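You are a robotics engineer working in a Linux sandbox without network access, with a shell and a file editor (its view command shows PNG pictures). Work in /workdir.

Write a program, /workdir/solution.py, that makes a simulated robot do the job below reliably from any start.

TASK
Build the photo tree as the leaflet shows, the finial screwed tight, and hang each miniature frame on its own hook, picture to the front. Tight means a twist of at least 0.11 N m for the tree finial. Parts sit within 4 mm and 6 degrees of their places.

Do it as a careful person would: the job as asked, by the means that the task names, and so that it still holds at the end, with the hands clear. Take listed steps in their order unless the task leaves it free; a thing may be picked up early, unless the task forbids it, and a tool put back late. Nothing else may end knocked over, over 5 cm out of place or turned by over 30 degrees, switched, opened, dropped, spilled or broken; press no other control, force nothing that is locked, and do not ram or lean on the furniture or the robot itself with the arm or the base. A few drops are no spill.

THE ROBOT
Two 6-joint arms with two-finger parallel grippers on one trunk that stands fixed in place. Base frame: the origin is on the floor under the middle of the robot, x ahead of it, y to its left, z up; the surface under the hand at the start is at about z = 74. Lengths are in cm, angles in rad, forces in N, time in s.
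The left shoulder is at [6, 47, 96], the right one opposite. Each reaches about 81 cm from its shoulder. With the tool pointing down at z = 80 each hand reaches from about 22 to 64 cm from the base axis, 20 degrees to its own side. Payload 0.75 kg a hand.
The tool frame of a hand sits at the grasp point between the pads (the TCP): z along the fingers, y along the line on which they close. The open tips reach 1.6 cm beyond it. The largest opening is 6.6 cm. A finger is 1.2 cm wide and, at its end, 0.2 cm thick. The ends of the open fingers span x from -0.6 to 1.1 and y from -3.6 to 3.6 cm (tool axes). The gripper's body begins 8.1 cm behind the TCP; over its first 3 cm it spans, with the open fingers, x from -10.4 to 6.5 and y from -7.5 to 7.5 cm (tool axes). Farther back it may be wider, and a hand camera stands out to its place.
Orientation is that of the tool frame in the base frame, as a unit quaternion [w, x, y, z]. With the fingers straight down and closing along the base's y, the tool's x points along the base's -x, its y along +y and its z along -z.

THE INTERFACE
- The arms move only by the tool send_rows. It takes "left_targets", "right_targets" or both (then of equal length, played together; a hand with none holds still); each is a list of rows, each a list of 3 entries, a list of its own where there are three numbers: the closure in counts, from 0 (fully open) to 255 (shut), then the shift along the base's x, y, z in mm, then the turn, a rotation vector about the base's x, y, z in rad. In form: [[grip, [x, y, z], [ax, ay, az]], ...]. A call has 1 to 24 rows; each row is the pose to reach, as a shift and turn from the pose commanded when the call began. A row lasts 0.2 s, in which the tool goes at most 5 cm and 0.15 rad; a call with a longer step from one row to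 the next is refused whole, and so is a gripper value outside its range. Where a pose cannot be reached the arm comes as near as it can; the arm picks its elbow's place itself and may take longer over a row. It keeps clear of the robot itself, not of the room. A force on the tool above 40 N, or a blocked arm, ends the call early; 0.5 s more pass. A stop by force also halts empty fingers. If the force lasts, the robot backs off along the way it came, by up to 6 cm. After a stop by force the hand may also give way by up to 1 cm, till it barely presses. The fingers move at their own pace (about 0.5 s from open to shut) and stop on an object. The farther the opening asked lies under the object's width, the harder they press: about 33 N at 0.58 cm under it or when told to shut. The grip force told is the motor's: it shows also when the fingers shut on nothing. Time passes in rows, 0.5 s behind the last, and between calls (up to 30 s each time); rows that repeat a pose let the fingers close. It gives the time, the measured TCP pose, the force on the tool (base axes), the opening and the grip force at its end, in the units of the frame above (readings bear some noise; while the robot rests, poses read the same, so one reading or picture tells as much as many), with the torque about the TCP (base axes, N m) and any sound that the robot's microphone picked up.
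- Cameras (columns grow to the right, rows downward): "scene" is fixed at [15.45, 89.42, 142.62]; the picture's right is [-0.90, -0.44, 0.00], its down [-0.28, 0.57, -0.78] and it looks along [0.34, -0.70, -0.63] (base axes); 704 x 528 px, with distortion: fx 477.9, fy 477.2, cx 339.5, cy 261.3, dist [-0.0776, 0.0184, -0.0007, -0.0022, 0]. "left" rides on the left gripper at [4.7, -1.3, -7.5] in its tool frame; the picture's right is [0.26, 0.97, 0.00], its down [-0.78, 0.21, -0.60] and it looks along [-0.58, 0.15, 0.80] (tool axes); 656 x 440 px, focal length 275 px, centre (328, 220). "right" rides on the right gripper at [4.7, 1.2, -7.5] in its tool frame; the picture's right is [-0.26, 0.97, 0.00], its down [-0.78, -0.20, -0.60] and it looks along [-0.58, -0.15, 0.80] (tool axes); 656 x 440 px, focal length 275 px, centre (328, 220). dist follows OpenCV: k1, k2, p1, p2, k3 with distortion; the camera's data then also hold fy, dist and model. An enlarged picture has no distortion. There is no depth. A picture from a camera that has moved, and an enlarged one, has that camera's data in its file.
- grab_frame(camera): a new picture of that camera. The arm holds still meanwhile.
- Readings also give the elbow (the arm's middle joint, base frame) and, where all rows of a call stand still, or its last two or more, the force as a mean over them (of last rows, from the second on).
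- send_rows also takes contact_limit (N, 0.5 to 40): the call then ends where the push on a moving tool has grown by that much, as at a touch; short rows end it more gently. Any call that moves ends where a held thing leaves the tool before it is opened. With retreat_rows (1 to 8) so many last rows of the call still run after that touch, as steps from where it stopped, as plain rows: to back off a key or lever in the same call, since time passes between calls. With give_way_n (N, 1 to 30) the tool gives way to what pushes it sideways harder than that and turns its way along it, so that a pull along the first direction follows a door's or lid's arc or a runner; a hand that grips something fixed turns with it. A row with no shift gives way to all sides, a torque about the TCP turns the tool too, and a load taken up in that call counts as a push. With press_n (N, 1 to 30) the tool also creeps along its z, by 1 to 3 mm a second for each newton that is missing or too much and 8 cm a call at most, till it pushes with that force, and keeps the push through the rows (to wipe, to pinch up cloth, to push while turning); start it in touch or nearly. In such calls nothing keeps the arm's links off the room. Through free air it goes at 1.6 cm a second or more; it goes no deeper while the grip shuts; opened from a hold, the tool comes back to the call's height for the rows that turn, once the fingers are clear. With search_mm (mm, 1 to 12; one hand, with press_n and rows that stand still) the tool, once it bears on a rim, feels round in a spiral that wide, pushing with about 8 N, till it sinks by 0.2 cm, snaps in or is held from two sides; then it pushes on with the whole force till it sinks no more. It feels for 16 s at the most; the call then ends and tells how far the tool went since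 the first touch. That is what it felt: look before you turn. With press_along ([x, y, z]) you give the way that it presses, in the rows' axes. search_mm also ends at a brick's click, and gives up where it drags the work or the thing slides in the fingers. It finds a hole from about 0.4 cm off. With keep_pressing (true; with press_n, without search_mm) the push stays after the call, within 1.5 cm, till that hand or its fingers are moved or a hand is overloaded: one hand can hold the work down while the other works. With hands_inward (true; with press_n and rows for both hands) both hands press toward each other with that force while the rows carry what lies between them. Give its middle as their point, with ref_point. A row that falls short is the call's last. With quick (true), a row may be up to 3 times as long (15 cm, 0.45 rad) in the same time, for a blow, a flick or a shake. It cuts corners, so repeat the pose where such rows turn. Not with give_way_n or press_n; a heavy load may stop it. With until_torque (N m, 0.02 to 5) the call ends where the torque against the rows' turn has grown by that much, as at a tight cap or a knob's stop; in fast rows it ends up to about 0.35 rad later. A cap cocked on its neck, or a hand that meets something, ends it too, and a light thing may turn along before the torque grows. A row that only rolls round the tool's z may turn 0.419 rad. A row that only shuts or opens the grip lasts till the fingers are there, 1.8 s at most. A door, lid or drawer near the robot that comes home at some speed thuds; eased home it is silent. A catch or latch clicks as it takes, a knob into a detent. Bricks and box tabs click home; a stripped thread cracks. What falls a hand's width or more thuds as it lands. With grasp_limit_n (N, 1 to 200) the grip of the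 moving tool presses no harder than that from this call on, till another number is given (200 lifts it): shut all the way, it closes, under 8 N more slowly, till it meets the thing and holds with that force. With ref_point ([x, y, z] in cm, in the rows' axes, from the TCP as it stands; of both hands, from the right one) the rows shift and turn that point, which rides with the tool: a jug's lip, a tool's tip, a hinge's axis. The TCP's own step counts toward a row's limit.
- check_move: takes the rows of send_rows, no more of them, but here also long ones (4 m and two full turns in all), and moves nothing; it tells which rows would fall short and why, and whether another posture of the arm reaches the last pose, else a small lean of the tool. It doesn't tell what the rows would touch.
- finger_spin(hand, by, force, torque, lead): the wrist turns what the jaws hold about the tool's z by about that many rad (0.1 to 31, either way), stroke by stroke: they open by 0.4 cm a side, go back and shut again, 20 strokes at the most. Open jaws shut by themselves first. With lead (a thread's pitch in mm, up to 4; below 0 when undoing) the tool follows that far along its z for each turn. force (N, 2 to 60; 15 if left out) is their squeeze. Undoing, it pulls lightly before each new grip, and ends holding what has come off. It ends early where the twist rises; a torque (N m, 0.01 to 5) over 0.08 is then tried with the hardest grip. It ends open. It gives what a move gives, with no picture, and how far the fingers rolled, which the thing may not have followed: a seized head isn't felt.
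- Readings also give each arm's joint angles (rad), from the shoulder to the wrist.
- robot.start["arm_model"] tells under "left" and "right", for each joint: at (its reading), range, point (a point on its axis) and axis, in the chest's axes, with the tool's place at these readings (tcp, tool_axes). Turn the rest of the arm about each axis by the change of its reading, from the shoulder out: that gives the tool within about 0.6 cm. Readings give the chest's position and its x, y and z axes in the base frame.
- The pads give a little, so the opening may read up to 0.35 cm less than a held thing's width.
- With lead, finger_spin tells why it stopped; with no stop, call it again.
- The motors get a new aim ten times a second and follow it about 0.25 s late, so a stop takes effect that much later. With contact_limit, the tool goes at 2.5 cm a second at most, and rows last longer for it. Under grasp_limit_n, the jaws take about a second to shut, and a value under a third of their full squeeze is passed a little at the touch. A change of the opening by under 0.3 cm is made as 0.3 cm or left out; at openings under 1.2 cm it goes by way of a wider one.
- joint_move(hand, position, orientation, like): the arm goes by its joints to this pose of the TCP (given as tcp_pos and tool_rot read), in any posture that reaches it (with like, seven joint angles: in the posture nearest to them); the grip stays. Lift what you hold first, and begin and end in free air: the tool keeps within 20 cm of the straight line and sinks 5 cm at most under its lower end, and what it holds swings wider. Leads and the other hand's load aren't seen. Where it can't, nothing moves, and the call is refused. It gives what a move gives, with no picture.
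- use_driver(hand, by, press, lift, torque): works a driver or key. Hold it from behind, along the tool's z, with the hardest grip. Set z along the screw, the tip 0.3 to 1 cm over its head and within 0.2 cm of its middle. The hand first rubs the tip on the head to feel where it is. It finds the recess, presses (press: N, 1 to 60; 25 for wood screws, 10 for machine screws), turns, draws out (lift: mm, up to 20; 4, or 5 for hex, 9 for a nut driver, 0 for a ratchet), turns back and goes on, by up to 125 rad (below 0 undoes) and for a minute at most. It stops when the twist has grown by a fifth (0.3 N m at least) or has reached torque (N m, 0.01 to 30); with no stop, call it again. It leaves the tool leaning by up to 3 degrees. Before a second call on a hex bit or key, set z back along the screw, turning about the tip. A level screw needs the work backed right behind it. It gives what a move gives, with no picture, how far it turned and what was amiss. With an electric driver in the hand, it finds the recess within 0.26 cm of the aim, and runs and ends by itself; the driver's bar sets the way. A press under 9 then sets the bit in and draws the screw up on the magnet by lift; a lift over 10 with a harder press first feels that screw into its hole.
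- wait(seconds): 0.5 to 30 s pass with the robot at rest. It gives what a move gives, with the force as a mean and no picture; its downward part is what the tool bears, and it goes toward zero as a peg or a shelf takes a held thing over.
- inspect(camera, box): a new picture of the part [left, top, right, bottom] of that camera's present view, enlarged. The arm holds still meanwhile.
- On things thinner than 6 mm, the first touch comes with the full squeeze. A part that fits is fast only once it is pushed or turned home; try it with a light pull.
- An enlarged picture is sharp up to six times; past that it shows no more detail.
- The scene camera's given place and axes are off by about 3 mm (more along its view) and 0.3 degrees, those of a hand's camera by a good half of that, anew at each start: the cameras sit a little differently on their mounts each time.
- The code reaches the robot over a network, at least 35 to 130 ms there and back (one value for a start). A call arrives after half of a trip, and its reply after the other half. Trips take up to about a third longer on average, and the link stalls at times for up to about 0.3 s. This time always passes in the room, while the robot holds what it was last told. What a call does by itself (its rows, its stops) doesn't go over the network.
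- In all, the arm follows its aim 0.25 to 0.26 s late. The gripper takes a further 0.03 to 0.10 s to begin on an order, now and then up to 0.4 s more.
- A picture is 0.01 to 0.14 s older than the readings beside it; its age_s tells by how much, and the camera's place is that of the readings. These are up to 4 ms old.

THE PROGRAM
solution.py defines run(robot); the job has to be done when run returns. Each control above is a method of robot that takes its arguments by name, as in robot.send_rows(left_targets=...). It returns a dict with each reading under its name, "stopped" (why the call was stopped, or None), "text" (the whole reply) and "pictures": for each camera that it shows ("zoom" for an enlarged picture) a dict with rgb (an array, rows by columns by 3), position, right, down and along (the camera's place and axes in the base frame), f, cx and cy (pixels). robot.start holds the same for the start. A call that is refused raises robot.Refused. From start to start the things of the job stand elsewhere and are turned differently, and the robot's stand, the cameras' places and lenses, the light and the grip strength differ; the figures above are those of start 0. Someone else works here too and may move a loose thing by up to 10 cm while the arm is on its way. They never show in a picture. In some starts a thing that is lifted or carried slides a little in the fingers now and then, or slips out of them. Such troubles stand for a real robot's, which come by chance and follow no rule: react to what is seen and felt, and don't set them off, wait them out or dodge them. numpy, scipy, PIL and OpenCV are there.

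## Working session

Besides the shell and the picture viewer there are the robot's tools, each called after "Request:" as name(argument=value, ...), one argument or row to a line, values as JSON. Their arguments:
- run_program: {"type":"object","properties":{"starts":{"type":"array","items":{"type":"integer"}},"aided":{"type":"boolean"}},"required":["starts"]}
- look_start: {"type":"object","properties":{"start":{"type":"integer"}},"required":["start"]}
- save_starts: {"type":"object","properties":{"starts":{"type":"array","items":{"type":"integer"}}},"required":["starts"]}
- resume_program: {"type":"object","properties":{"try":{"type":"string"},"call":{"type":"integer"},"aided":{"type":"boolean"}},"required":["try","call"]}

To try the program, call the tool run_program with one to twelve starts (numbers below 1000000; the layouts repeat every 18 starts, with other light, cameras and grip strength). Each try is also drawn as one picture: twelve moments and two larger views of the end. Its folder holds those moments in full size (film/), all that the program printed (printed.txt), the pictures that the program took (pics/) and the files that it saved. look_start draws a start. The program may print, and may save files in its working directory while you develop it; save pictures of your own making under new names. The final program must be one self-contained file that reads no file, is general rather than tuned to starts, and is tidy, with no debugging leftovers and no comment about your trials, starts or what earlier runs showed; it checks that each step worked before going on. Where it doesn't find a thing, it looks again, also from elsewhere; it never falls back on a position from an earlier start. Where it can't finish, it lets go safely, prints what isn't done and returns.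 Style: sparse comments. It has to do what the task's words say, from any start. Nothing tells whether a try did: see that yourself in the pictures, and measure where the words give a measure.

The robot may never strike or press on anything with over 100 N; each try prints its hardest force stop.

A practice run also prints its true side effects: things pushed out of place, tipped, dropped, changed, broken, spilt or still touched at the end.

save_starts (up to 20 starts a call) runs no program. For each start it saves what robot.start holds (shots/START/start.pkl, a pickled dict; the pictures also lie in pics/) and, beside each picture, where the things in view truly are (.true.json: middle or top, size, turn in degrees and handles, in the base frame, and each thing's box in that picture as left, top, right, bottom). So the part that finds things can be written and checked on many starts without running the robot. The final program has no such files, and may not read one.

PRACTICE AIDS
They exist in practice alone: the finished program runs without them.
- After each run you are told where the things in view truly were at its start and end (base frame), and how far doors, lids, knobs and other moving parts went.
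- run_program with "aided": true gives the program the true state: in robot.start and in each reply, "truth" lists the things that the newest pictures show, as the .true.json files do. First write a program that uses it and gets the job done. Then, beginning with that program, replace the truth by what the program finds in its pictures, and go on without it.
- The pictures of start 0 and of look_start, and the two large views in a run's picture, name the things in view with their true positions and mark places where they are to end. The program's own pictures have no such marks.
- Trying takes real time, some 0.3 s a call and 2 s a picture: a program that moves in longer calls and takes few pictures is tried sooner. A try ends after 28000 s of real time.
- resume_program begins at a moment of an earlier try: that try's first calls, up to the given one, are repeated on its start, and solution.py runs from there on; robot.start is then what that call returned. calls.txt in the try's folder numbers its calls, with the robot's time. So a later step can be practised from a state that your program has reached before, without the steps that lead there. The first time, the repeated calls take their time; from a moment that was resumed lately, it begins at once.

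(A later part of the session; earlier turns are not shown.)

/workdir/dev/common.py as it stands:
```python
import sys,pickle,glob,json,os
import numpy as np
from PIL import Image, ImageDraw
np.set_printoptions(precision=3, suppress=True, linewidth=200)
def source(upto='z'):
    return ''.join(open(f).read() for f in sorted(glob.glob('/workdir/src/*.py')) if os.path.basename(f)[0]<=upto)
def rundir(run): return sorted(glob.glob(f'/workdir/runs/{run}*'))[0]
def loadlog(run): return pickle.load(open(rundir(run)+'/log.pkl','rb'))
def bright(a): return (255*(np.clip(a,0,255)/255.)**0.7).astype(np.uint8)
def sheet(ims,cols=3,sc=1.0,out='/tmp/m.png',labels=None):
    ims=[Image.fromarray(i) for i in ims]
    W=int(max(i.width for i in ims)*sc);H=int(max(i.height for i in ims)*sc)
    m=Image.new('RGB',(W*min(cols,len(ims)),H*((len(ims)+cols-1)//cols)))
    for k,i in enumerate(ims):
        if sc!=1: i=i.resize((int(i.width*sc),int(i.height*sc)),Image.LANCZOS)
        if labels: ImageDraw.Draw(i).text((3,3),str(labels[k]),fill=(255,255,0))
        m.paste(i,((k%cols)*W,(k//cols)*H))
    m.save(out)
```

```bash
cd /workdir; sed -n 262,345p src/j_job.py; cat src/g_site.py
```

```text
class Job(Handler):
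    def __init__(self, robot):
        super().__init__(robot)
        self.surveyed, self.site, self.done = False, None, []

    def plan(self, part, goals, stops, patience=2):
        holder = next((arm for arm in self.arms if arm.held is part), None)
        start = None if holder else self.berth_of(part)
        planner = Planner(self, part, holder)
        found = planner.plan(start, goals)
        for enough in [8] + [np.inf] * patience:
            if not found or found[-1] > enough:
                stops += self.stops_for(part)
                found = planner.plan(start, goals, stops, 4)
        return found

    def bring(self, part, goals):
        """Get the part into a hand that can put it at one of the goals. Returns that arm and goal."""
        stops = []
        for _ in range(10):
            found = self.plan(part, goals, stops)
            if not found:
                if part.parent not in self.arms and not part.berth:
                    self.shove(part)
                raise Trouble(f"no way to handle the {part.name}")
            arm, grasp, berth, cost = found
            note("plan", part.name, arm.name, "goal" if berth in goals else (berth.kind, np.round(berth.T[:3, 3], 1)), np.round(grasp.T[:3, 1:3].T.ravel(), 2), f"{cost:.1f}")  #D
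            if arm.held is not part:
                self.take(arm, part, grasp, self.berth_of(part))
                snap(self, part.name + " in hand")  #D
            elif berth in goals:
                return arm, berth
            else:
                self.set_down(arm, berth)
        raise Trouble(f"the {part.name} does not get to its place")

    def berth_of(self, part):
        if part.berth:
            return Berth(part.berth.kind, part.parent, part.local, part.berth.shifts, pivot=part.pivot)
        return Berth("table", self.table, inv(self.table.T) @ part.T, [Z * 3.0])

    def free_spots(self, part, avoid=(), count=50):
        """Places on the table for the part, within reach, clear of other things and of the foot at the poses to avoid."""
        room, spots, model = Room(self, self.left, [part]), [], part.model
        rests = [(rest_on(model, turn(X, tilt)), 0.5) for tilt in STEADY[part.kind]]
        if part.parent in self.arms and not part.parent.grasp.firm:
            rests.append((rest_on(model, facing(0, 20) @ pose(R=part.local), 0.3), 20))
        for i in range(30 * count):
            rest, cost = rests[len(spots) % len(rests) if i % 3 else 0]
            seat = shift(*RANDOM.uniform((-50, 6), (50, 36))) @ turn(Z, RANDOM.uniform(0, 360)) @ rest
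            T, points = self.table.T @ seat, apply(seat, model.points)
            if (len(spots) < count and min(norm((T[:3, 3] - arm.shoulder)[:2]) for arm in self.arms) < 64 and points[:, 1].min() > 2
                    and LEAFLET.clearance(points, 2) >= 2 and room.to_things(model, T, 2.5) >= 2.5 and not in_way(model, T, avoid, 4)):
                spots.append(Berth("table", self.table, seat, [Z * 3.0], cost))
        return spots

    def shove(self, part):
        """Push a part that no grasp fits toward a free place, with the shut fingers."""
        spots = np.array([spot.T[:3, 3] for spot in self.free_spots(part, count=150)])
        cloud, centre, shut = apply(part.T, part.model.cloud), apply(part.T, part.model.centre), finger_model(0.0)
        turns = np.array([facing(yaw, pitch) @ turn(Z, roll) @ pose(-PINCH)
                          for yaw, pitch, roll in grid(range(0, 360, 20), range(5, 70, 15), (0, 90, 180))])
        turns[:, 2, 3] = cloud[:, 2].min() + min(np.ptp(cloud[:, 2]) / 3, 0.4) - (turns[:, 2, :3] @ shut.points.T).min(1)
        rooms, options = Planner(self, part).rooms, []
        for way in around(Z, X, 20):
            if min(rooms[self.left].to_things(part.model, pose(way * d + Z * 0.6) @ part.T, 1) for d in (1, 2, 3, 4)) > 0:
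                behind = ((cloud - centre) @ way)[abs((cloud - centre) @ cross(Z, way)) < 0.8].min() - 1.3
                paths = np.stack([pose(centre * (1, 1, 0) + way * (behind + d)) @ turns @ shift(z=-back)
                                  for d, back in ((0, 3), (0, 0), (2, 0), (4, 0), (6, 0), (6, 3))], 1)
                left = norm((spots - centre - 5 * way)[:, :2]).min()
                for arm in self.arms:
                    costs = arm.strain(paths).max(1)[:, 0] + left - 2 * paths[:, 1, 2, 2] ** 2
                    options += [(cost, arm, path) for cost, path in zip(costs, paths) if cost < np.inf]
        for _, arm, path in sorted(options, key=lambda option: option[0]):
            if (all(shut.clearance(apply(inv(T), cloud), 1) > 0.3 for T in path[:2])
                    and all(rooms[arm].freedom(q, 0, 0.5) > 0.06 for q in arm.angles(path)[:, 0])):
                note("shove", part.name, arm.name, np.round(path[4, :3, 3] - path[1, :3, 3], 1), np.round(path[1, :3, 2], 2))  #D
                self.park(self.other(arm))
                self.travel(arm, path[0], path, 0.01)
                before = part.T
                self.watch(arm, outline_of(part), [part])
                path = pose(part.T[:3, 3] - before[:3, 3]) @ path
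                arm.settle(path[1], 0.12, tries=3, touching=True)
                arm.line(path[4], 0.5, touching=True)
# ---------------------------------------------------------------- the workplace

RESTS = np.array([(heading, -1.3, 2.75, 0, 1.1, 0) for heading in (0.7, 1.4, 0, -0.7)])
WORK_AREA = np.vstack([grid(range(28, 70, 4), range(-50, 56, 4), [77]), grid((36, 40), range(-10, 25, 4), range(76, 104, 3))])


class Room:
    """What one arm has to keep clear of, as things stand now."""

    def __init__(self, site, arm, without=()):
        self.arm, self.table = arm, inv(site.table.T)
        things = [t for t in site.things if t not in without and t is not arm.held]
        self.clouds = [apply(t.T, t.model.cloud) for t in things]
        self.centres = np.array([apply(t.T, t.model.centre) for t in things]).reshape(-1, 3)
        self.radii = np.array([t.model.radius for t in things])
        self.coarse = np.vstack([c[::7] for c in self.clouds] + [np.zeros(3)])
        self.slabs = [(TABLE_TOP, shift(z=-10 * bool(site.lost)) @ self.table), (LEAFLET, self.table), (PLATFORM, np.eye(4))]
        other = site.other(arm)
        self.other = other.balls(other.true_angles(other.q))

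    def to_things(self, model, T, limit):
        near = np.flatnonzero(norm(self.centres - apply(T, model.centre)) < self.radii + model.radius + limit)
        return model.clearance(apply(inv(T), np.vstack([self.clouds[i] for i in near])), limit) if len(near) else limit

    def clearance(self, model, T, limit):
        to_slabs = min(slab.clearance(apply(back @ T, model.cloud), limit) for slab, back in self.slabs)
        return min(self.to_things(model, T, limit), to_slabs)

    def body(self, angles, limit):
        """Clearance of the palm and the links in this posture."""
        centres, radii = self.arm.balls(angles)
        to_other = (cdist(centres, self.other[0]) - radii[:, None] - self.other[1]).min() - 2
        centres, radii = centres[5:-3], radii[5:-3]
        to_things = (cdist(centres, self.coarse).min(1) - radii).min()
        to_slabs = min((slab.depth(apply(back, centres)) - radii).min() for slab, back in self.slabs)
        palm = self.clearance(palm_model(self.arm.side), self.arm.chain(angles)[0], limit)
        return min(palm, to_other, to_things, to_slabs)

    def freedom(self, angles, opening, limit=2.0):
        """Clearance of the whole arm with what it holds."""
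        T, held = self.arm.chain(angles)[0], self.arm.held
        least = min(self.body(angles, limit), self.clearance(finger_model(round(opening, 1)), T, limit))
        return min(least, self.clearance(held.model, T @ held.local, limit)) if held else least

    def inset(self, angles):
        """How far behind the table's edge the held part is: should it slip, it is to land on the table."""
        held = self.arm.held
        return apply(self.table @ self.arm.chain(angles)[0] @ held.local, held.model.centre)[1] if held else np.inf

    def route(self, start, goal, opening):
        """Postures that lead freely from one posture to another, found by growing a tree from each end."""
        ends = np.array([start, goal])
        tight = np.array([self.freedom(q, opening) for q in ends])
        inset = min(4, *map(self.inset, ends)) - 1

        def free(a, b):
            """The share of the straight way from a to b that is free."""
            n = int(norm((b - a) * LEVER) / 1.2) + 1
            for i in range(1, n + 1):
                q = a + (b - a) * i / n
                needed = min(1.5, (tight - 0.2 - 0.15 * abs(tight) + 0.12 * norm((ends - q) * LEVER)).min())
                if self.inset(q) < inset or self.freedom(q, opening) < needed:
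                    return (i - 1) / n
            return 1

        def advance(a, b):
            """Postures from a toward b, as far as the way is free. The wrist passes straight with the other joints still."""
            stops, path = [b], [a]
            if a[4] * b[4] < 0:
                straight = a + (b - a) * a[4] / (a[4] - b[4])
                stops = [straight + np.eye(6)[4] * np.copysign(0.22, q[4]) for q in (a, b)] + stops
            for stop in stops:
                share = free(path[-1], stop)
                if share < 1:
                    return path[1:] + [path[-1] + (stop - path[-1]) * share * (stop[4] * path[-1][4] > 0)]
                path.append(stop)
            return path[1:]

        def grow(tree, target):
            branch = tree[norm((np.array([path[-1] for path in tree]) - target) * LEVER).argmin()]
            tree.append(branch + advance(branch[-1], target))
            return tree[-1]

        trees = [[[start]], [[goal]]]
        for k in range(1500):
            inset -= 0.02
            near = grow(trees[k % 2], self.detour(ends, min(3 + k / 10, 14)) if k else goal)
            far = grow(trees[1 - k % 2], near[-1])
            if far[-1] is near[-1]:
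                path, out = (near + far[-2::-1])[::1 - 2 * (k % 2)], [start]
                while len(path) > 1:
                    ways = ((i, advance(path[0], path[i])) for i in range(len(path) - 1, 1, -1))
                    i, way = next(((i, way) for i, way in ways if way[-1] is path[i]), (1, path[1:2]))
                    out, path = out + way, path[i:]
                return out[1:]
        raise Trouble(f"no free way for the {self.arm.name} arm")

    def detour(self, ends, scatter):
        while True:
            q = ends[0] + (ends[1] - ends[0]) * np.clip(RANDOM.uniform(-0.7, 1.7), 0, 1)
            T = self.arm.chain(q)[0]
            away = Z * RANDOM.uniform(-0.3, 2) - T[:3, 2] * RANDOM.uniform(0, 1)
            T = nudged(T, scatter * (np.r_[away, 0, 0, 0] + RANDOM.normal(size=6) * spread(0.6, 0.3, 1.5, 3)))
            options = self.arm.angles(T)[np.isfinite(self.arm.strain(T))]
            if len(options):
                return options[norm(options - q).argmin()]


class Site:
    """The robot, its cameras and the things whose places are known."""

    def __init__(self, robot):
        self.robot, self.belief, self.things, self.lost = robot, Belief(), [], []
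        self.arms = self.left, self.right = [Arm(robot, self.belief, name) for name in ("left", "right")]
        shot = robot.start["pictures"]["scene"]
        self.scene = Thing(self.belief, "scene", None, None, camera_pose(shot), spread(0.35, 0.35, 0.3, 0.3))
        self.lenses = {name: Lens(robot.start["pictures"][name], eye)
                       for name, eye in (("scene", self.scene), ("left", self.left.camera), ("right", self.right.camera))}
        self.table = Thing(self.belief, "table", None, None, pose((20, 0, TABLE)) @ turn(Z, -90), np.zeros(6))
        self.choose_rests(WORK_AREA)

    def other(self, arm):
        return self.right if arm is self.left else self.left

    def add(self, kind, name, model):
        """A thing whose place is not known yet."""
        thing = Thing(self.belief, name, model, None, np.eye(4), np.zeros(6))
        thing.kind, thing.berth, thing.tumbled = kind, None, False
        self.lost.append(thing)
        return thing

    def lose(self, thing):
        if thing in self.things:
            self.things.remove(thing)
            self.lost.append(thing)

    def place(self, thing, parent, local, sigma, berth=None):
        thing.put(parent, local, sigma, berth and berth.pivot)
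        thing.berth = berth
        if thing in self.lost:
            self.lost.remove(thing)
            self.things.append(thing)

    def lens(self, eye):
        """The camera's plain view as it is now, without taking a picture."""
        lens = self.lenses[eye.name]
        lens.T, lens.blockers = eye.T, [shape for arm in self.arms for shape in arm.outline(eye)]
        return lens

    def shoot(self, eye, points=None, margin=0.6):
        """A picture: the whole view, or one enlarged round these points. None if they are out of view."""
        lens = self.lens(eye)
        middle, size = lens.size / 2, lens.size
        if points is not None:
            u, z = lens.project(points)
            if not ((z > 2) & (u > 0).all(1) & (u < size).all(1)).any():
                return None
            low, high = np.clip(u[z > 2].min(0), 0, size), np.clip(u[z > 2].max(0), 0, size)
            size = size * np.clip(((high - low + 2 * margin * lens.f / z[z > 2].mean()) / size).max(), 1 / 6, 1)
            middle = np.clip((low + high) / 2, size / 2, lens.size - size / 2)
        if points is None and eye is not self.scene:
            shot = self.robot.grab_frame(camera=eye.name)["pictures"][eye.name]
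        else:
            corners = np.r_[middle - size / 2, middle + size / 2].round().astype(int).tolist()
            shot = self.robot.inspect(camera=eye.name, box=corners)["pictures"]["zoom"]
        if eye.parent:
            eye.parent.refine(camera_pose(shot) @ inv(eye.parent.mount), 4)
        return Picture(shot, eye, lens.blockers)

    def look(self, eye, points=None, margin=0.6, without=()):
        """Take a picture and fit all known things to it. Returns the sights of those in view."""
        picture = self.shoot(eye, points, margin)
        things = [t for t in self.things if t not in without]
        return fit(self.belief, picture, things, things) if picture else {}

    def go(self, arm, goal, opening=None):
        """Move the arm by a free way to these joint readings."""
        if arm.astray:
            arm.swing(arm.q)
        path = Room(self, arm).route(arm.true_angles(arm.q), arm.true_angles(goal), max(opening or 0, arm.opening))
        path = [q - (arm.true_angles(q) - q) for q in path[:-1]] + [goal]
        if opening:
            arm.count = round(np.interp(opening, *COUNTS))
        last = ([arm.q] + path)[-2]
        slow = min(2.0 / (norm((goal - last) * LEVER) + 1e-6), 0.5)
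        arm.drive([q for q in path[:-1] for _ in range(2)] + [goal + (last - goal) * slow * k for k in (1, 0.3, 0)])

    def travel(self, arm, T, later=(), opening=None):
        """Move the tool to this pose, in a posture that suits the later poses too."""
        cost = np.minimum(arm.strain(np.array([T, *later])), 20).max(0) + 0.15 * norm(arm.angles(T) - arm.q)
        self.go(arm, arm.posture(T, cost.argmin()), opening)

    def gaze(self, target, distance, arms=None, heading=None):
        """Bring a hand's camera to look down at the target between its fingers. Returns that camera, if any can."""
        options, arms = [], [arm for arm in arms or self.arms if not arm.held]
        for arm, (yaw, pitch) in itertools.product(arms, grid(range(-180, 180, 20), range(-25, 36, 10))):
            R, ray = facing(yaw, pitch), apply(arm.camera.local, distance * unit(np.array([0, -0.3, 1])))
            T = pose(target - R[:3, :3] @ ray, R)
            aside = 0 if heading is None else abs(wrap(yaw - heading)) / 30
            options.append((arm.strain(T)[0] + abs(pitch + 5) / 20 + aside, arm, T))
        for cost, arm, T in sorted(options, key=lambda option: option[0])[:40]:
            room = Room(self, arm)
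            room.other = self.other(arm).balls(self.other(arm).parked())
            if cost < 20 and room.freedom(arm.angles(T)[0], OPEN) > 1.9:
                self.park(self.other(arm))
                self.go(arm, arm.posture(T, 0), OPEN)
                return arm.camera

    def choose_rests(self, points):
        """Let each arm rest, folded, where it hides the fewest of these points from the scene camera."""
        lens = self.lens(self.scene)
        for arm in self.arms:
            scores = []
            for q in RESTS:
                lens.blockers = arm.outline(self.scene, q)
                scores.append(lens.shows(points).mean() - 0.01 * abs(q[0] - 0.7))
            arm.rest = RESTS[np.argmax(scores)]

    def park(self, arm):
        if abs(arm.q - arm.parked()).max() > 0.15:
            self.go(arm, arm.rest)
```

```bash
cd /workdir; cat src/c_parts.py src/d_state.py src/h_plan.py
```

```text
# ---------------------------------------------------------------- the kit and the hands

KNOTS = {"long": ((4.11, 0.82), (11.23, 2.38), (14.0, 2.6)),
         "middle": ((3.08, 0.8), (7.76, 2.38), (9.5, 2.6)),
         "short": ((2.09, 0.73), (4.24, 2.38), (5.0, 2.6))}
TRUNK_TOP, HUB_TOP, FOOT_TOP, BOARD_TOP, BAIL_TOP = 6.3, 1.2, 2.0, 0.6, 7.85
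SLOT_Y, SLOT_DEPTH = -4.2, 0.8
TRUNK_SPOTS = {"lower trunk": (9.5, 3.5), "upper trunk": (9.5, 10.5), "threaded trunk": (9.5, -3.5)}
SEATS = {"long": (-10, 0), "middle": (-4, 4), "short": (2, 8.5)}
HOLDERS = grid((1.05, 9.57), (-8.33, 0, 8.33))[:, ::-1]
PLATE_SPOT = (0, -7.5)
# From the leaflet: each frame's branch and side (-1 is left, seen from the front).
HOOKS = {"red": ("long", -1), "blue": ("long", 1), "green": ("middle", -1), "yellow": ("middle", 1),
         "white": ("short", -1), "purple": ("short", 1)}
# What each piece of the stem goes onto, at what height, and how deep.
STACK = {"lower trunk": ("foot", FOOT_TOP, 1.6), "long": ("lower trunk", TRUNK_TOP, 2.8),
         "upper trunk": ("lower trunk", TRUNK_TOP + HUB_TOP, 1.6), "middle": ("upper trunk", TRUNK_TOP, 2.8),
         "threaded trunk": ("upper trunk", TRUNK_TOP + HUB_TOP, 1.6), "short": ("threaded trunk", TRUNK_TOP, 2.2)}
ORDER = [*STACK, "plate", "finial", *HOOKS]


def tenon(z0, z1):
    square = grid((-1, 1), (-1, 1))
    rings = ((0.45, z0), (0.45, z1 - 0.2), (0.31, z1))
    return Solid(np.vstack([np.c_[square * r, np.full(4, z)] for r, z in rings]), "brass")


def trunk_model(threaded):
    wood = [drum(0, 2.0, 1.094, 1.093, "bark", ends=(True, False)),
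            drum(2.0, 3.9, 1.093, 0.978, "bark", ends=(False, False)),
            drum(3.9, TRUNK_TOP, 0.978, 1.086, "bark", ends=(False, True))]
    stud = [tenon(TRUNK_TOP, 7.47), drum(7.47, 8.47, 0.29, 0.29, "steel", 16, (False, True))]
    return Model(wood + (stud if threaded else [tenon(TRUNK_TOP, 9.1)]), rectangle(0.98, 0.98, 0 * Z, -Z))


def branch_model(knots):
    solids = [box((2.19, 2.19, HUB_TOP), Z * HUB_TOP / 2, "iron")]
    for side in (-1, 1):
        x, z = side * knots[-1][0], knots[-1][1]
        solids += wire([(side * 0.9, 0, 0.6)] + [(side * a, 0, b) for a, b in knots], 0.345, "iron")
        solids += wire([(x, 0, z), (x, -2.2, z), (x, -2.6, z + 0.5)], 0.19, "brass")
        leaf = [(side * (0.39 * abs(x) + a), y, b) for a, b in ((0.85, 1.4), (0.95, 2.3), (2.45, 3.3), (1.9, 1.7)) for y in (0.1, 0.3)]
        solids.append(Solid(leaf, "green", drawn=False))
    return Model(solids, rectangle(0.98, 0.98, Z * HUB_TOP) + rectangle(0.98, 0.98, 0 * Z, -Z))


def frame_model(colour):
    bail = [(-0.8, 0, 5.8), (-1.0, 0, 6.87), (0, 0, BAIL_TOP), (1.0, 0, 6.87), (0.8, 0, 5.8)]
    return Model([box((5.2, 0.92, 5.8), Z * 2.9, colour)] + wire(bail, 0.11, "brass"),
                 [edge for face in (Y, -Y) for edge in rectangle(4.03, 4.65, 0.46 * face + 2.9 * Z, face)])


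def board_model(depth, blocks):
    solids = [box(size, (x, y, BOARD_TOP + size[2] / 2), "wood") for size, (x, y) in blocks]
    return Model([box((25, depth, BOARD_TOP), Z * BOARD_TOP / 2, "wood")] + solids, spacing=0.7)


FOOT = Model([lathe(((6.99, 0), (6.99, 1.86), (6.85, FOOT_TOP)), "marble", 72), tenon(FOOT_TOP, 3.6)],
             rectangle(6.12, 0.48, np.array([0, SLOT_Y, FOOT_TOP])))
FINIAL = Model([drum(0, 1.11, 0.8, 0.8, "brass", ends=(True, False)), drum(2.95, 3.0, 0.76, 0.7, "brass", ends=(False, True)),
                lathe(((0.8, 1.11), (1.29, 1.49), (1.29, 2.54), (0.7, 3.0)), "brass", 32)], spacing=0.3)
PLATE = Model([box((6.0, 0.36, 2.8), Z * 1.4, "brass")])
PLAIN_TRUNK, THREADED_TRUNK = trunk_model(False), trunk_model(True)
BRANCHES = {name: branch_model(knots) for name, knots in KNOTS.items()}
FRAMES = {colour: frame_model(colour) for colour in HOOKS}
BRANCH_BOARD = board_model(31, [((1.55, 1.55, 1.2), at) for at in SEATS.values()])
FRAME_BOARD = board_model(24, [((6.4, 2.2, 0.97), at) for at in HOLDERS] + [((7.2, 1.6, 0.8), PLATE_SPOT)])

FINGER = np.array([[.81, 0, 1.65], [-.17, 0, 1.62], [.81, .19, 1.65], [-.17, .19, 1.62],
                   [2.3, .52, -4], [-2.6, .67, -5], [1.92, 2.72, -4], [-2.6, 3.0, -5]])
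KNUCKLE = np.array([[x, y, z] for y in (0.6, 2.9) for x, z in (
    (2.0, -3.9), (2.7, -4.3), (3.0, -5.0), (2.8, -5.7), (2.0, -8.1), (-3.6, -8.1), (-3.0, -4.6))])
PINCH = np.array([0.32, 0.0, 1.15])
OPEN = 6.59
PALM = [box((6.6, 15.0, 3.0), (0.2, 0, -9.6), "hand", drawn=False),
        box((7.0, 7.0, 8.0), (0, 0, -14.5), "hand", drawn=False),
        box((8.4, 5.2, 6.0), (-6.2, 0, -11.1), "hand", drawn=False)]


@lru_cache(maxsize=None)
def finger_model(opening):
    return Model([Solid((shape + Y * opening / 2) * (1, side, 1), "hand", creases=False, drawn=shape is FINGER)
                  for side in (-1, 1) for shape in (FINGER, KNUCKLE)], spacing=0.8)


@lru_cache(maxsize=None)
def palm_model(side):
    return Model(PALM + [box((3.2, 2.4, 2.6), (5.0, -1.35 * side, -8.2), "hand", drawn=False)], spacing=1.2)


LINK = Model([drum(-4, 36, 4.5, 4.5, "hand", 8, drawn=False)])
PLATFORM = Model([box((45, 126, 23), (-5.2, 0, 71.5), "hand", drawn=False)])
TABLE_TOP = Model([box((122, 74, 14), (0, 37, -7), "table", drawn=False)])
# The space behind the frame board, where the leaflet leans, from the middle of the table's front edge.
LEAFLET = Model([Solid(np.array([(x, y, z) for x in (-6, 61) for y, z in ((39, 0), (74, 0), (50, 28), (74, 28))]),
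                       "mark", drawn=False)])


# ---------------------------------------------------------------- what is known, and how well

class Belief:
    """One Kalman filter over the poses of all things and the hidden errors of arms and cameras."""

    def __init__(self):
        self.nodes, self.cov = [], np.zeros((0, 0))

    def add(self, node, sigma):
        self.nodes.append(node)
        self.cov = block_diag(self.cov, np.diag(np.square(sigma)))
        return slice(len(self.cov) - len(sigma), len(self.cov))

    def root(self):
        power, axes = np.linalg.eigh(self.cov)
        return axes * np.sqrt(np.maximum(power, 0))

    def nudge(self, d):
        for node in self.nodes:
            node.nudge(d[node.at])

    def fade(self, at, keep, sigma):
        self.cov[at] *= keep
        self.cov[:, at] *= keep
        self.cov[at, at] += np.diag(np.square(sigma))


def spread(across, up, lean, spin):
    return np.array([across, across, up, lean * DEG, lean * DEG, spin * DEG])


class Thing:
    """A part or a camera. Its pose is kept relative to what carries it; from a pivot of the carrier it hangs plumb."""

    def __init__(self, belief, name, model, parent, local, sigma):
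        self.belief, self.name, self.model, self.parent, self.local = belief, name, model, parent, local
        self.at, self.pivot, self.white = belief.add(self, sigma), None, None

    @property
    def base(self):
        return plumb(self.parent.T, self.pivot) if self.parent else np.eye(4)

    @property
    def T(self):
        return self.base @ self.local

    def axes(self):
        return adjoint(pose(self.T[:3, 3], self.base))

    def jacobian(self):
        """The twist about the base's origin that a change of the filter's state gives to this thing."""
        J = self.parent.jacobian() if self.parent else np.zeros((6, len(self.belief.cov)))
        if self.pivot is not None:
            J[:3] -= skew(apply(self.parent.T, self.pivot))[:, :2] @ J[3:5]
            J[3:5] = 0
        J[:, self.at] += self.axes()
        return J

    def nudge(self, d):
        self.local = nudged(self.local, d)

    def put(self, parent, local, sigma, pivot=None):
        self.parent, self.local, self.pivot = parent, local, pivot
        self.belief.fade(self.at, 0, sigma)

    def loosen(self, sigma, pivot=None):
        """Add doubt, along the carrier's axes; it may have turned about the pivot, a point of the carrier."""
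        A = (np.eye(6) if pivot is None else adjoint(pose(pivot - self.local[:3, 3]))) * sigma
        self.belief.cov[self.at, self.at] += A @ A.T

    def pass_to(self, parent, sigma):
        """Change the carrier, keeping the pose and what is known of it."""
        J = self.jacobian() - parent.jacobian()
        self.parent, self.local, self.pivot = parent, inv(parent.T) @ self.T, None
        F = np.eye(J.shape[1])
        F[self.at] = np.linalg.solve(self.axes(), J)
        self.belief.cov = F @ self.belief.cov @ F.T
        self.loosen(sigma)

    def doubt(self, other, point):
        """Standard deviation, in the worst direction, of one of its points relative to another thing."""
        J = np.c_[np.eye(3), -skew(apply(self.T, point))] @ (self.jacobian() - other.jacobian())
        return np.sqrt(np.linalg.eigvalsh(J @ self.belief.cov @ J.T)[-1])


# ---------------------------------------------------------------- grasps and where parts may rest

BACK_OFF = 4.5


class Grasp:
    """A tool pose in a part's axes. A positive pitch puts the hand's camera on the lower side."""

    def __init__(self, point, closing, down, pitch, width, cost, spare=1.6, pinch=PINCH, firm=True):
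        self.T = pointing(point, down, closing) @ turn(Y, -pitch) @ pose(-pinch)
        self.width, self.cost, self.wide, self.firm = width, cost, min(width + spare, OPEN), firm


class Berth:
    """A seat, in its owner's axes, with the shifts that lead a part from there into free air."""

    def __init__(self, kind, owner, seat, way, cost=0.0, depth=0.0, pivot=None):
        self.kind, self.owner, self.seat, self.shifts, self.cost, self.depth = kind, owner, seat, way, cost, depth
        self.pivot, self.back = pivot, 2.6 if kind == "stud" else BACK_OFF

    @property
    def base(self):
        return plumb(self.owner.T, self.pivot)

    @property
    def T(self):
        return self.base @ self.seat

    @property
    def way(self):
        return [self.base @ pose(d) @ self.seat for d in self.shifts]


def peg(owner, seat, depth, cost=0.0):
    return Berth("peg", owner, seat, [Z * (depth + 2.0)], cost, depth)


def stud(trunk):
    """The finial slides half way down its stud before the thread takes."""
    return Berth("stud", trunk, shift(z=TRUNK_TOP + HUB_TOP + 0.5), [Z * 2.0], depth=0.5)


def hook(branch, side):
    x, z = KNOTS[branch.name][-1]
    prong, way = np.array([side * x, -1.3, z]), [Z * 1.05, np.array([0, -3.4, 1.05])]
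    return Berth("hook", branch, pose(prong - Z * 7.415), way, pivot=prong)


def around(axis, start, step=15):
    return [rot(axis * a * DEG) @ start for a in range(0, 360, step)]


def makeshifts(points, closings, width, cost=3, **kw):
    """Grasps from all sides. They serve to move a part that lies badly to where it can be taken properly."""
    return [Grasp(point, way * c, down, 0, width, cost, 1.3, firm=False, **kw) for point, c in itertools.product(points, closings)
            for way in (-1, 1) for down in around(c, pointing(point, c)[:3, 0], 12)]


def trunk_grasps(part):
    height = 7.15 if part.model is THREADED_TRUNK else 7.7
    out = [Grasp(Z * height, c, -Z, p, 0.9, abs(p - 25) / 25) for c in around(Z, X, 90) for p in range(-45, 61, 10)]
    if tilt_of(part.T) > 30:
        across = unit(cross(part.T[2, :3], Z))
        out += makeshifts([Z * 5.2, Z * 3.5, Z * 1.2], [rot(Z * a * DEG) @ across for a in (-20, 0, 20)], 2.05)
    return out


def branch_grasps(part):
    out = [Grasp(Z * 0.78, c, -Z, p, 2.19, abs(p - 5) / 25) for c in (Y, -Y) for p in range(-50, 51, 10)]
    out += [Grasp(Z * 0.78, rot(Z * a * DEG) @ c, -Z, p, 2.4, 4, 1.9, firm=False)
            for c in (Y, -Y) for a in (-20, 20) for p in range(-50, 51, 10)]
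    out += makeshifts([(0, -0.6, 0.6), (0, 0.6, 0.6)], [Z], HUB_TOP)
    (x0, z0), (x1, z1), (x, z) = KNOTS[part.name]
    for side in (-1, 1):
        if part.name == "short":
            # Its leaf lies on the rod, so the fingers must close nearly across the leaf.
            along = unit(np.array([side * (x1 - x0), 0, z1 - z0]))
            out += makeshifts([(side * (x0 + x1) / 2, 0, (z0 + z1) / 2)], [rot(along * a * DEG) @ Y for a in (-16, 0, 16)], 0.69)
            out += makeshifts([(side * x, -1.25, z)], [rot(Y * a * DEG) @ X for a in (-30, -15, 0, 15, 30)], 0.38)
        else:
            along = unit(np.array([side * (x0 - 0.9), 0, z0 - 0.6]))
            out += makeshifts([(side * (x0 / 2 + 0.65), 0, z0 / 2 + 0.3)], around(along, Y, 20)[:9], 0.69)
    return out


def finial_grasps(part):
    start = unit(cross(part.T[2, :3], Z)) if tilt_of(part.T) > 20 else X
    return makeshifts([Z * 1.5], [Z], 3.0) + [Grasp(Z * 2.0, c, -Z, p, 2.56, min(abs(p) / 15, 2), pinch=Z * 0.7)
                                              for c in around(Z, start, 30) for p in range(-180, 180, 6)]


def edge_grasps(height, width, cost):
    return [Grasp(Z * height, -way * X, -Z, way * p, width, cost + min(abs(p - 40) / 40, 2) + (way < 0) * 0.5)
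            for way in (1, -1) for p in range(-180, 180, 6)]


def frame_grasps(part):
    out = edge_grasps(4.6, 5.2, 0) + edge_grasps(3.6, 5.2, 0.5)
    if part.tumbled:
        out += makeshifts([Z * 1.2], [X], 5.2) + makeshifts(grid((-1.9, 1.9), [0], [2.9]), [Z], 5.8)
        out += makeshifts(grid((-1.9, 1.9), [0], (0.8, 5.0)), [Y], 0.92)
    return out


def plate_grasps(part):
    out = [Grasp((x, 0, 2.15), c, -Z, p, 0.36, 1.5) for x in (-2, 0, 2) for c in (Y, -Y) for p in range(-45, 46, 15)]
    if part.tumbled:
        out += makeshifts(grid((-2.2, 0, 2.2), [0], [1.4]), [Z], 2.8) + makeshifts(grid((-2.2, 2.2), [0], (0.65, 2.15)), [Y], 0.36)
    return edge_grasps(2.05, 6.0, 0) + out


def foot_grasps(part):
    sides = [(c, 0.9, 0) for c in around(Z, X, 90)] + [(c, 1.2, 6) for c in around(Z, unit(X + Y), 90)]
    return [Grasp(Z * 2.85, c, -Z, p, width, cost + abs(p) / 30, firm=not cost) for c, width, cost in sides for p in range(-40, 61, 10)]


def grasps_of(part):
    """The grasps for a part as it lies, raised a little where the fingertips would reach under it."""
    kinds = {"trunk": trunk_grasps, "branch": branch_grasps, "finial": finial_grasps, "frame": frame_grasps,
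             "plate": plate_grasps, "foot": foot_grasps}
    grasps, up = kinds[part.kind](part), part.T[2, :3]
    floor = (part.model.points @ up).min() + 0.14
    for grasp in grasps:
        lack = floor - (apply(grasp.T, finger_model(round(grasp.wide, 1)).points) @ up).min()
        if 0 < lack < 0.65:
            grasp.T, grasp.cost = pose(up * lack) @ grasp.T, grasp.cost + 4 * lack
    return grasps


class Planner:
    """Finds the grasps and resting places by which a part gets from where it is to one of its goals."""

    def __init__(self, site, part, holder=None):
        self.part, self.holder = part, holder
        self.rooms = {arm: Room(site, arm, [part]) for arm in site.arms}
        for arm, room in self.rooms.items():
            other = site.other(arm)
            room.other = other.balls(other.rest if other is holder else other.parked())
        self.options = list(itertools.product(site.arms, grasps_of(part)))
        if holder:
            self.options.append((holder, holder.grasp))
            holder.grasp.T = inv(part.local)

    def rough(self, berth):
        """The cost of each grasp at this berth, from reach and the table alone."""
        cost = np.empty(len(self.options))
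        for arm in self.rooms:
            mine = np.array([a is arm for a, _ in self.options])
            G = np.array([g.T for a, g in self.options if a is arm])
            tool = berth.T @ G
            strain = np.max([arm.strain(T) for T in (tool, tool @ shift(z=-berth.back), berth.way[-1] @ G)], 0).min(-1)
            lowest = (tool[:, 2, :3] @ palm_model(arm.side).points.T).min(1) + tool[:, 2, 3]
            cost[mine] = np.where((lowest > TABLE + 0.3) & (tool[:, 2, 2] < 0.55), strain + 6 * np.maximum(tool[:, 2, 2], 0), np.inf)
        return cost + berth.cost + [g.cost / 2 + 16 * (berth.kind != "table" and not g.firm) for _, g in self.options]

    def squeeze(self, berth, arm, grasp):
        """The added cost for tight room at this berth, infinite where the hand does not fit."""
        room, tool = self.rooms[arm], berth.T @ grasp.T
        wide, shut = finger_model(round(grasp.wide, 1)), finger_model(round(grasp.width, 1))
        tips, body, held = 0.6, 1.5, arm is self.holder and grasp is arm.grasp
        for model, least in ((wide, 0.08), (shut, -0.25), (palm_model(arm.side), 0.08)):
            if not held and model.clearance(apply(inv(grasp.T), self.part.model.cloud), 1) < least:
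                return np.inf
        poses = [(wide, tool @ shift(z=-back)) for back in (0, 1, 2, berth.back)]
        for a, b in zip([berth.T] + berth.way, berth.way):
            poses += [(shut, (a + (b - a) * t) @ grasp.T) for t in (0.5, 1)]
        tools = np.array([T for _, T in poses])
        if np.isinf(arm.strain(tools).max(0)).all():
            return np.inf
        for (model, T), angles in zip(poses, arm.angles(tools)):
            tips, body = min(tips, room.clearance(model, T, 0.6)), min(body, room.body(angles[0], 1.5))
            if tips < 0.08 - 0.15 * held or body < 0.25 - 0.15 * held:
                return np.inf
        return 3 * (0.6 - tips) + 2 * (1.5 - body)

    def plan(self, start, goals, stops=(), hops=1):
        """The first arm and grasp, the berth to bring the part to, and the whole cost. None if there is no way."""
        berths = ([start] if start else []) + list(goals) + list(stops)
        first, last = int(bool(start)), int(bool(start)) + len(goals)
        cost, checked = np.array([self.rough(b) for b in berths]), set()
        held = np.r_[np.full(len(self.options) - 1, np.inf), 0]
        for _ in range(1500):
            taken, left = [cost[0] if start else held], []
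            for _ in range(hops):
                left.append(taken[-1] + cost)
                arrival = left[-1][last:].min(1, initial=np.inf)[:, None] + 4
                taken.append((arrival + cost[last:]).min(0, initial=np.inf))
            hop = int(np.argmin([total[first:last].min() for total in left]))
            b = first + left[hop][first:last].min(1).argmin()
            if not np.isfinite(left[hop][b].min()):
                return None
            edges, whole = [], left[hop][b].min()
            for k in range(hop, -1, -1):
                g, target = left[k][b].argmin(), b
                b = last + (left[k - 1][last:].min(1) + cost[last:, g]).argmin() if k else 0
                edges += [(target, g)] + ([(b, g)] if k or start else [])
            fresh = [edge for edge in edges if edge not in checked]
            if not fresh:
                return *self.options[g], berths[target], whole
            for b, g in fresh:
                cost[b, g] += self.squeeze(berths[b], *self.options[g])
                checked.add((b, g))
        return None
```

```bash
cd /workdir; cat src/i_find.py; cat dev/z_debug.py dev/make.py dev/ed.py
```

```text
# ---------------------------------------------------------------- finding things

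RESTING = {"board": [np.eye(4)], "foot": [np.eye(4)],
           "trunk": [np.eye(4)] + [turn(X, 90) @ turn(Z, a) for a in (0, 30, 60)],
           "branch": [turn(X, a) for a in (0, 61, -113, 180)],
           "finial": [turn(X, a) for a in (0, 90, 72, 140, 180)],
           "frame": [turn(X, a) for a in (0, 90, -90)] + [turn(Y, a) for a in (90, -90)],
           "plate": [turn(X, a) for a in (0, -90)]}
PATTERNED = {"frame": 0.06, "plate": 0.15}
TABLE_AREA = grid(range(24, 78, 2), range(-58, 66, 2), [TABLE + 2])


def patch(point, radius):
    return TABLE_AREA[norm(TABLE_AREA[:, :2] - point[:2]) < radius]


def rest_on(model, R, height=0.0):
    return shift(z=height - (model.points @ R[2, :3]).min()) @ R


def outline_of(thing):
    return apply(thing.T, thing.model.points)


def pattern(picture, points, things):
    """How much the colour changes from point to point in this grid."""
    u, depth = picture.project(points)
    rgb = cv2.GaussianBlur(picture.rgb.astype(np.float32), (0, 0), 0.5 + 0.04 * picture.f / depth.mean())
    colour, seen = np.log(pick(rgb.transpose(2, 0, 1), u) + 4), picture.shows(points.reshape(-1, 3), things).reshape(depth.shape)
    steps = [(abs(c[:, :-2] + c[:, 2:] - 2 * c[:, 1:-1]).max(0))[s[:-2] & s[2:]] for c, s in ((colour, seen), (colour.swapaxes(1, 2), seen.T))]
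    return np.concatenate(steps).mean() if seen.mean() > 0.4 else np.nan


class Finder(Site):
    def __init__(self, robot):
        super().__init__(robot)
        self.branch_board = self.add("board", "branch board", BRANCH_BOARD)
        self.frame_board = self.add("board", "frame board", FRAME_BOARD)
        self.foot = self.add("foot", "foot", FOOT)
        kit = [("trunk", name, THREADED_TRUNK if name == "threaded trunk" else PLAIN_TRUNK) for name in TRUNK_SPOTS]
        kit += [("frame", *item) for item in FRAMES.items()] + [("branch", *item) for item in BRANCHES.items()]
        self.parts = {name: self.add(kind, name, model) for kind, name, model in kit + [("plate", "plate", PLATE), ("finial", "finial", FINIAL)]}
        self.parts["foot"] = self.foot

    def search(self, eye, area, margin=2):
        """A picture of the area, ready to be searched. None if the camera sees too little of it."""
        if not eye or self.lens(eye).shows(area).sum() < min(0.3 * len(area), 20):
            return None
        picture = self.shoot(eye, area, margin)
        fit(self.belief, picture, self.things, self.things)
        return Search(picture, self.things, area) if picture.shows(area).any() else None

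    def views(self, area):
        """Searches of the area: from the scene camera, then piece by piece from the hands."""
        for arm in self.arms:
            self.park(arm)
        yield self.search(self.scene, area)
        while len(area):
            target = area[(cdist(area, area) < 12).sum(1).argmax()]
            yield self.search(self.gaze(target, 30), patch(target, 18))
            area = area[norm(area - target) > 12]

    def candidates(self, thing, searches, rests, slop, count):
        model, loose = thing.model, thing.kind not in ("board", "foot")
        guesses = []
        for search, level in itertools.product(searches, (0.3 * loose, FOOT_TOP)[:1 + (loose and self.foot in self.things)]):
            T = search.guesses(model, [rest_on(model, R, level) for R in rests], (0, 360) if loose else (-165, -15), count)
            off_foot = norm(T[:, :2] @ np.r_[model.centre, 1] - self.foot.T[:2, 3]) if self.foot in self.things else np.full(len(T), 99)
            guesses.append(T[off_foot < 8 if level == FOOT_TOP else (off_foot > 6.5) | (np.arange(len(T)) == 0)])
        return climb(searches, model, np.concatenate(guesses), slop, loose)

    def locate(self, thing, areas=(), berths=()):
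        """Find a thing: at one of these berths, in one of these areas, or else anywhere on the table."""
        self.lose(thing)
        for area in [*areas, TABLE_AREA]:
            for board in [t for t in self.things if t.kind == thing.kind == "board"]:
                area = area[board.model.depth(apply(inv(board.T), area)) > 7]
            for search in filter(None, self.views(area)):
                slop = 0.5 + thing.model.radius / 20
                found = self.candidates(thing, [search], RESTING[thing.kind], slop, 60000)
                if berths:
                    found += climb([search], thing.model, np.array([berth.T for berth in berths]), 0.4, True)
                for T, score in sorted(found, key=lambda option: -option[1])[:3]:
                    note("candidate", thing.name, np.round(T[:3, 3], 1), f"{score:.2f}", search.picture.eye.name)  #D
                    if score > 0.5 and self.pin_down(thing, T, berths):
                        return
        raise Trouble(f"the {thing.name} is nowhere to be seen")

    def pin_down(self, thing, T, berths):
        """Look closely where the thing seems to be, from two sides if possible, and settle on its pose."""
        model, centre, loose = thing.model, apply(T, thing.model.centre), thing.kind not in ("board", "foot")
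        area = np.vstack([apply(T, model.cloud[::9]), patch(centre, min(model.radius, 5) + 1)])
        searches = [self.search(self.scene, area)]
        if thing.kind != "board" or not searches[0]:
            searches.append(self.search(self.gaze(centre, 20 + model.radius / 2), area))
        searches = list(filter(None, searches))
        if not searches:
            return False
        slop = 0.3 + model.radius / 30
        found = [self.candidates(thing, searches, [R], slop, 12000)[0] for R in RESTING[thing.kind]]
        found = [(*option, None) for option in found + climb(searches, model, np.array([T] * 20), slop, loose)]
        for berth in berths:
            if norm(apply(berth.T, model.centre) - centre) < 5 + model.radius:
                T, score = climb(searches, model, np.array([berth.T] * 10), 0.3, True)[0]
                if norm(apply(T, model.points) - apply(berth.T, model.points)).mean() < 0.9:
                    found.append((berth.T, score + 0.03, berth))
        note("rests", [f"{tilt_of(T):.0f}:{score:.2f}{'b' * bool(b)}" for T, score, b in found], len(searches))  #D
        T, score, berth = max(found, key=lambda option: option[1])
        least = 0.45 if thing.kind == "foot" else 0.6 if berth or len(searches) > 1 else 0.68
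        if score < least or (thing.kind == "board" and not self.stock(thing, T, searches)):
            return False
        if berth:
            self.place(thing, berth.owner, berth.seat, spread(0.2, 0.3, 2, 4), berth)
        else:
            self.place(thing, None, T, spread(0.3, 0.3, 4, 4) if loose else spread(0.5, 0.02, 0.05, 3))
        sights = [fit(self.belief, search.picture, self.things, self.things).get(thing) for search in searches]
        note("pinned", thing.name, np.round(apply(thing.T, model.centre), 1), f"{yaw_of(thing.T):.0f} {tilt_of(thing.T):.0f}", [s and round(float(s.match.mean()), 2) for s in sights])  #D
        if thing.kind != "board" and max(s.match.mean() if s else 0 for s in sights) < 0.5:
            self.lose(thing)
        elif thing.kind in ("frame", "plate") and not berth:
            thing.tumbled = True
            self.read_face(thing, searches[-1].picture)
        return thing in self.things

    def read_face(self, part, picture):
        """A frame or the plate has the same outline either way round, but only its front is patterned."""
        eye = unit(apply(inv(part.T), picture.eye.T[:3, 3]) - part.model.centre)
        side, others, flip = np.sign(eye[1]), [t for t in self.things if t is not part], np.eye(4)
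        bands = [(1.5, 2.35), (0.45, 1.3)] if part.kind == "plate" else [(1.1, 4.8)]
        grids = [np.stack(np.meshgrid(np.arange(-1.5, 1.6, 0.2), [side * 0.2], np.arange(*band, 0.2)), -1)[0] for band in bands]
        busy = [pattern(picture, apply(part.T, points), others) for points in grids]
        note("face", part.name, np.round(eye, 2), np.round(busy, 3))  #D
        if abs(eye[1]) > 0.4 and np.isfinite(busy).all():
            front = max(busy) > PATTERNED[part.kind]
            if front == (side > 0):
                flip = turn(Z, 180)
            if front and np.argmax(busy):
                flip = flip @ pose(2 * part.model.centre) @ turn(Y, 180)
        self.turn_round(part, flip)

    def turn_round(self, part, flip):
        """Give a part another of the poses that look alike. What is known of its place stays."""
        before = part.axes()
        part.local = part.local @ flip
        F = np.eye(len(self.belief.cov))
        F[part.at, part.at] = np.linalg.solve(part.axes(), before)
        self.belief.cov = F @ self.belief.cov @ F.T

    def load_of(self, board):
        """The parts that come on this board, and the places that it has for them."""
        names, spots = (TRUNK_SPOTS, TRUNK_SPOTS.values()) if board is self.branch_board else ([*HOOKS, "plate"], [*HOLDERS, PLATE_SPOT])
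        return [self.parts[name] for name in names], np.array([shift(*at, BOARD_TOP) for at in spots])

    def stock(self, board, T, searches):
        """Place the parts that are seen standing on the board at this pose. Tells whether there are enough of them."""
        parts, seats = self.load_of(board)
        if set(parts) & set(self.things):
            return True
        scores = np.max([[search.score(part.model, T @ seats, 0.3) for part in parts] for search in searches], 0)
        pairs = [(i, k) for i, k in zip(*linear_sum_assignment(-scores)) if scores[i, k] > 0.52]
        note("stock", np.round(scores[linear_sum_assignment(-scores)], 2), [(parts[i].name[:3], int(k)) for i, k in pairs])  #D
        for i, k in pairs if len(pairs) > len(seats) / 2 else ():
            self.place(parts[i], board, seats[k], spread(0.1, 0.02, 0.4, 1.5))
        return len(pairs) > len(seats) / 2

    def restock(self, board):
        """Tell the parts on a board apart again, from close by."""
        parts, seats = self.load_of(board)
        area = np.vstack([apply(board.T @ seat, parts[0].model.cloud[::9]) for seat in seats])
        pictures = [self.shoot(eye, area, 2) for eye in (self.gaze(area.mean(0), 24), self.scene) if eye]
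        for picture in filter(None, pictures):
            fit(self.belief, picture, self.things, self.things)
        for part in parts:
            self.lose(part)
        self.stock(board, board.T, [Search(picture, self.things, area) for picture in pictures if picture and picture.shows(area).any()])

    def calibrate(self, arm, target):
        """Learn the arm's errors from two views of known things, and its camera's from the fingers."""
        for heading, opening in ((-20 * arm.side, OPEN), (-70 * arm.side, 2.0)):
            if self.gaze(target, 21, [arm], heading):
                arm.jaws(opening)
                self.look(arm.camera)
                arm.fingers.model = finger_model(arm.opening)
                picture = self.shoot(arm.camera, apply(arm.T, grid([0.3], (-opening / 2 - 0.8, opening / 2 + 0.8), (1.6, -1.5))))
                picture.blockers = []
                fit(self.belief, picture, [arm.fingers], [arm.fingers])
                seen = self.look(arm.camera)
                note("calibrated", {t.name[:6]: f"{s.match.mean():.2f}" for t, s in seen.items()}, np.round(arm.error[:6] * 1000))  #D

    def find_edge(self):
        """Measure where the table begins in front of the foot."""
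        y, xs = self.foot.T[1, 3], np.arange(18, self.foot.T[0, 3] - 7, 0.25)
        area = grid(xs, y + np.arange(-12, 13), [TABLE])
        search = self.search(self.gaze(np.array([28, y, TABLE]), 30), area)
        if not search:
            raise Trouble("the table's edge cannot be seen")
        u = search.picture.project(area)[0]
        votes = ((pick(search.chance("table"), u) - 0.5) * pick(search.free, u)).reshape(len(xs), -1).sum(1)
        self.table.local[:2, 3] = xs[::-1][np.cumsum(votes[::-1]).argmax()], y
        note("edge", self.table.local[:2, 3], self.foot.T[:2, 3])  #D

    def homes(self, thing):
        """The berths in which a part may have come."""
        if thing.kind == "branch":
            seat = shift(*SEATS[thing.name], BOARD_TOP + 1.2)
            return [Berth("table", self.branch_board, seat @ turn(Z, a), [Z * 3.0]) for a in (90, -90)]
        board = self.branch_board if thing.kind == "trunk" else self.frame_board
        parts, seats = self.load_of(board)
        return [Berth("table", board, seat, [Z * 3.0]) for seat in seats if thing in parts]

    def survey(self):
        for board in (self.branch_board, self.frame_board):
            self.locate(board)
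        self.calibrate(self.right, self.frame_board.T[:3, 3])
        self.calibrate(self.left, self.branch_board.T[:3, 3])
        self.restock(self.branch_board)
        self.locate(self.foot, [patch((self.branch_board.T + self.frame_board.T)[:3, 3] / 2, 20)])
        self.find_edge()
        for thing in list(self.lost):
            board = self.frame_board if thing.kind in ("frame", "plate") else self.branch_board
            self.locate(thing, [patch(board.T[:3, 3], 30)], self.homes(thing))


import pickle as _pk, traceback as _tb, time as _time, io as _io, zlib as _z, base64 as _b64
_LOG, _NOTES, _FITS, _SNAPS = [], [], {}, {}
_BASE, _SNAP, _VERBOSE, _PICS = 0, None, False, [0]
def note(*a):
    s = f"[{_BASE + len(_LOG)}] " + " ".join(str(x) for x in a)
    _NOTES.append(s)
    if _VERBOSE: print(s)
def mm(d): return np.round(np.asarray(d) / spread(0.1, 0.1, 1, 1), 1)
np.set_printoptions(precision=2, suppress=True, linewidth=200)
def LAYOUT(robot): return robot.start["_layout"] if "_layout" in robot.start else _LAYOUT
def _named():
    out = {}
    for k, v in globals().items():
        if isinstance(v, Model) or (isinstance(v, type) and v.__module__ == Model.__module__): out[k] = v
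        if k in ("BRANCHES", "FRAMES"): out.update({k + n: m for n, m in v.items()})
    return out
def _dump(job):
    ids = {id(v): k for k, v in _named().items()}; ids[id(job.robot)] = "robot"
    class P(_pk.Pickler):
        def persistent_id(s, o): return ids.get(id(o)) or ("none" if isinstance(o, (Model, Picture)) else None)
    for a in job.arms: a.reply = {k: v for k, v in a.reply.items() if k != "pictures"}
    f = _io.BytesIO(); P(f).dump(job); return _z.compress(f.getvalue())
def _load(data, robot):
    names = dict(_named(), robot=robot, none=None)
    class U(_pk.Unpickler):
        def persistent_load(s, k): return names[k]
    return U(_io.BytesIO(_z.decompress(data))).load()
def snap(job, label=""):
    _SNAPS[_BASE + len(_LOG)] = _dump(job); note("SNAP", label)
class _Rec:
    def __init__(s, r): s._r = r; s.start = r.start; s.Refused = r.Refused
    def __getattr__(s, name):
        f = getattr(s._r, name)
        def call(**k):
            if len(_LOG) > 1500 or sum("nowhere" in l for l in _NOTES[-400:]) > 0: raise SystemError("enough")
            out = f(**k)
            d = dict(out)
            if d.get("pictures"):
                _PICS[0] += 1
                for c in d["pictures"].values(): c["call"] = _BASE + len(_LOG) + 1; c["index"] = _PICS[0]
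                d["pictures"] = {n: {a: b for a, b in c.items() if a != "rgb"} for n, c in d["pictures"].items()}
            _LOG.append((name, k, d))
            return out
        return call
_fit = fit
def fit(belief, picture, *a, **k):
    S = _fit(belief, picture, *a, **k)
    _FITS[_BASE + len(_LOG)] = (_PICS[0], picture.eye.name, [(t.name, picture.project(apply(t.T, s.P))[0].astype(np.float32), s.match.astype(np.float16)) for t, s in S.items()])
    return S
def _script(job): job.build()
_run = run
def run(robot):
    t = _time.time()
    try:
        if _SNAP: _script(_load(_b64.b64decode(_SNAP), _Rec(robot)))
        else: _run(_Rec(robot))
    except Exception:
        _e = " < ".join(f"{f.name}:{f.lineno}" for f in _tb.extract_tb(__import__("sys").exc_info()[2])[::-1][:6]) + " " + _tb.format_exc().splitlines()[-1][:200]; note("CRASH", _e); print("CRASH", _e)
    finally:
        _pk.dump((robot.start, _LOG), open("log.pkl", "wb"))
        _pk.dump((_BASE, _FITS, _SNAPS), open("fits.pkl", "wb"))
        open("notes.txt", "w").write("\n".join(_NOTES) + "\n")
        print("calls", len(_LOG), "wall", round(_time.time() - t), "cpu", round(_time.process_time()))
Thing.pivot = Berth.pivot = None
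Thing.tumbled = False
Grasp.firm = True
# make.py [layout] [RUN:CALL] [extra.py]
import sys,base64; sys.path.insert(0,'/workdir/dev')
from common import *
def truth(s):
    out={}
    for k in (s,s+18):
        for f in glob.glob(f'/workdir/shots/{k}/pics/*.true.json'):
            for t in json.load(open(f))['things']: out.setdefault(t['name'],{a:t[a] for a in('centre','yaw','tilt')})
    if 'miniature board' not in out:
        spots=dict(zip(("purple", "red", "green", "blue", "yellow", "white"),[(x,y) for y in (1.05,9.57) for x in (-8.33,0,8.33)]))
        n=next(n for n in spots if n+' miniature frame' in out); t=out[n+' miniature frame']; a=np.radians(t['yaw']); x,y=spots[n]
        out['miniature board']=dict(centre=[float(t['centre'][0]-x*np.cos(a)+y*np.sin(a)),float(t['centre'][1]-x*np.sin(a)-y*np.cos(a)),74.8],yaw=t['yaw'],tilt=0)
    return out
def build(extra=''):
    return source()+open('/workdir/dev/z_debug.py').read()+extra
def snapshot(spec):
    run,call=spec.split(':'); return pickle.load(open(rundir(run)+'/fits.pkl','rb'))[2][int(call)]
if __name__=='__main__':
    extra=''
    for f in sys.argv[1:]:
        if f.isdigit(): L=int(f); extra+=f'\n_LAYOUT={L}\nTRUTH={{{L}:{truth(L)!r}}}\n'
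        if ':' in f: extra+=f'\n_BASE={f.split(":")[1]}\n_SNAP={base64.b64encode(snapshot(f))!r}\n'
        if f.endswith('.py'): extra+=open(f).read()
    open('/workdir/solution.py','w').write(build(extra))
def sub(path, a, b, n=1):
    path = path if '/' in path else __import__('glob').glob('/workdir/src/' + path + '_*')[0]
    s = open(path).read(); assert a in s, (path, a[:80]); open(path, 'w').write(s.replace(a, b, n))
def cut(path, a, b, new):
    """replace from the start of a up to the start of b"""
    path = path if '/' in path else __import__('glob').glob('/workdir/src/' + path + '_*')[0]
    s = open(path).read(); i = s.index(a); j = s.index(b, i + 1) if b else len(s); open(path, 'w').write(s[:i] + new + s[j:])
```

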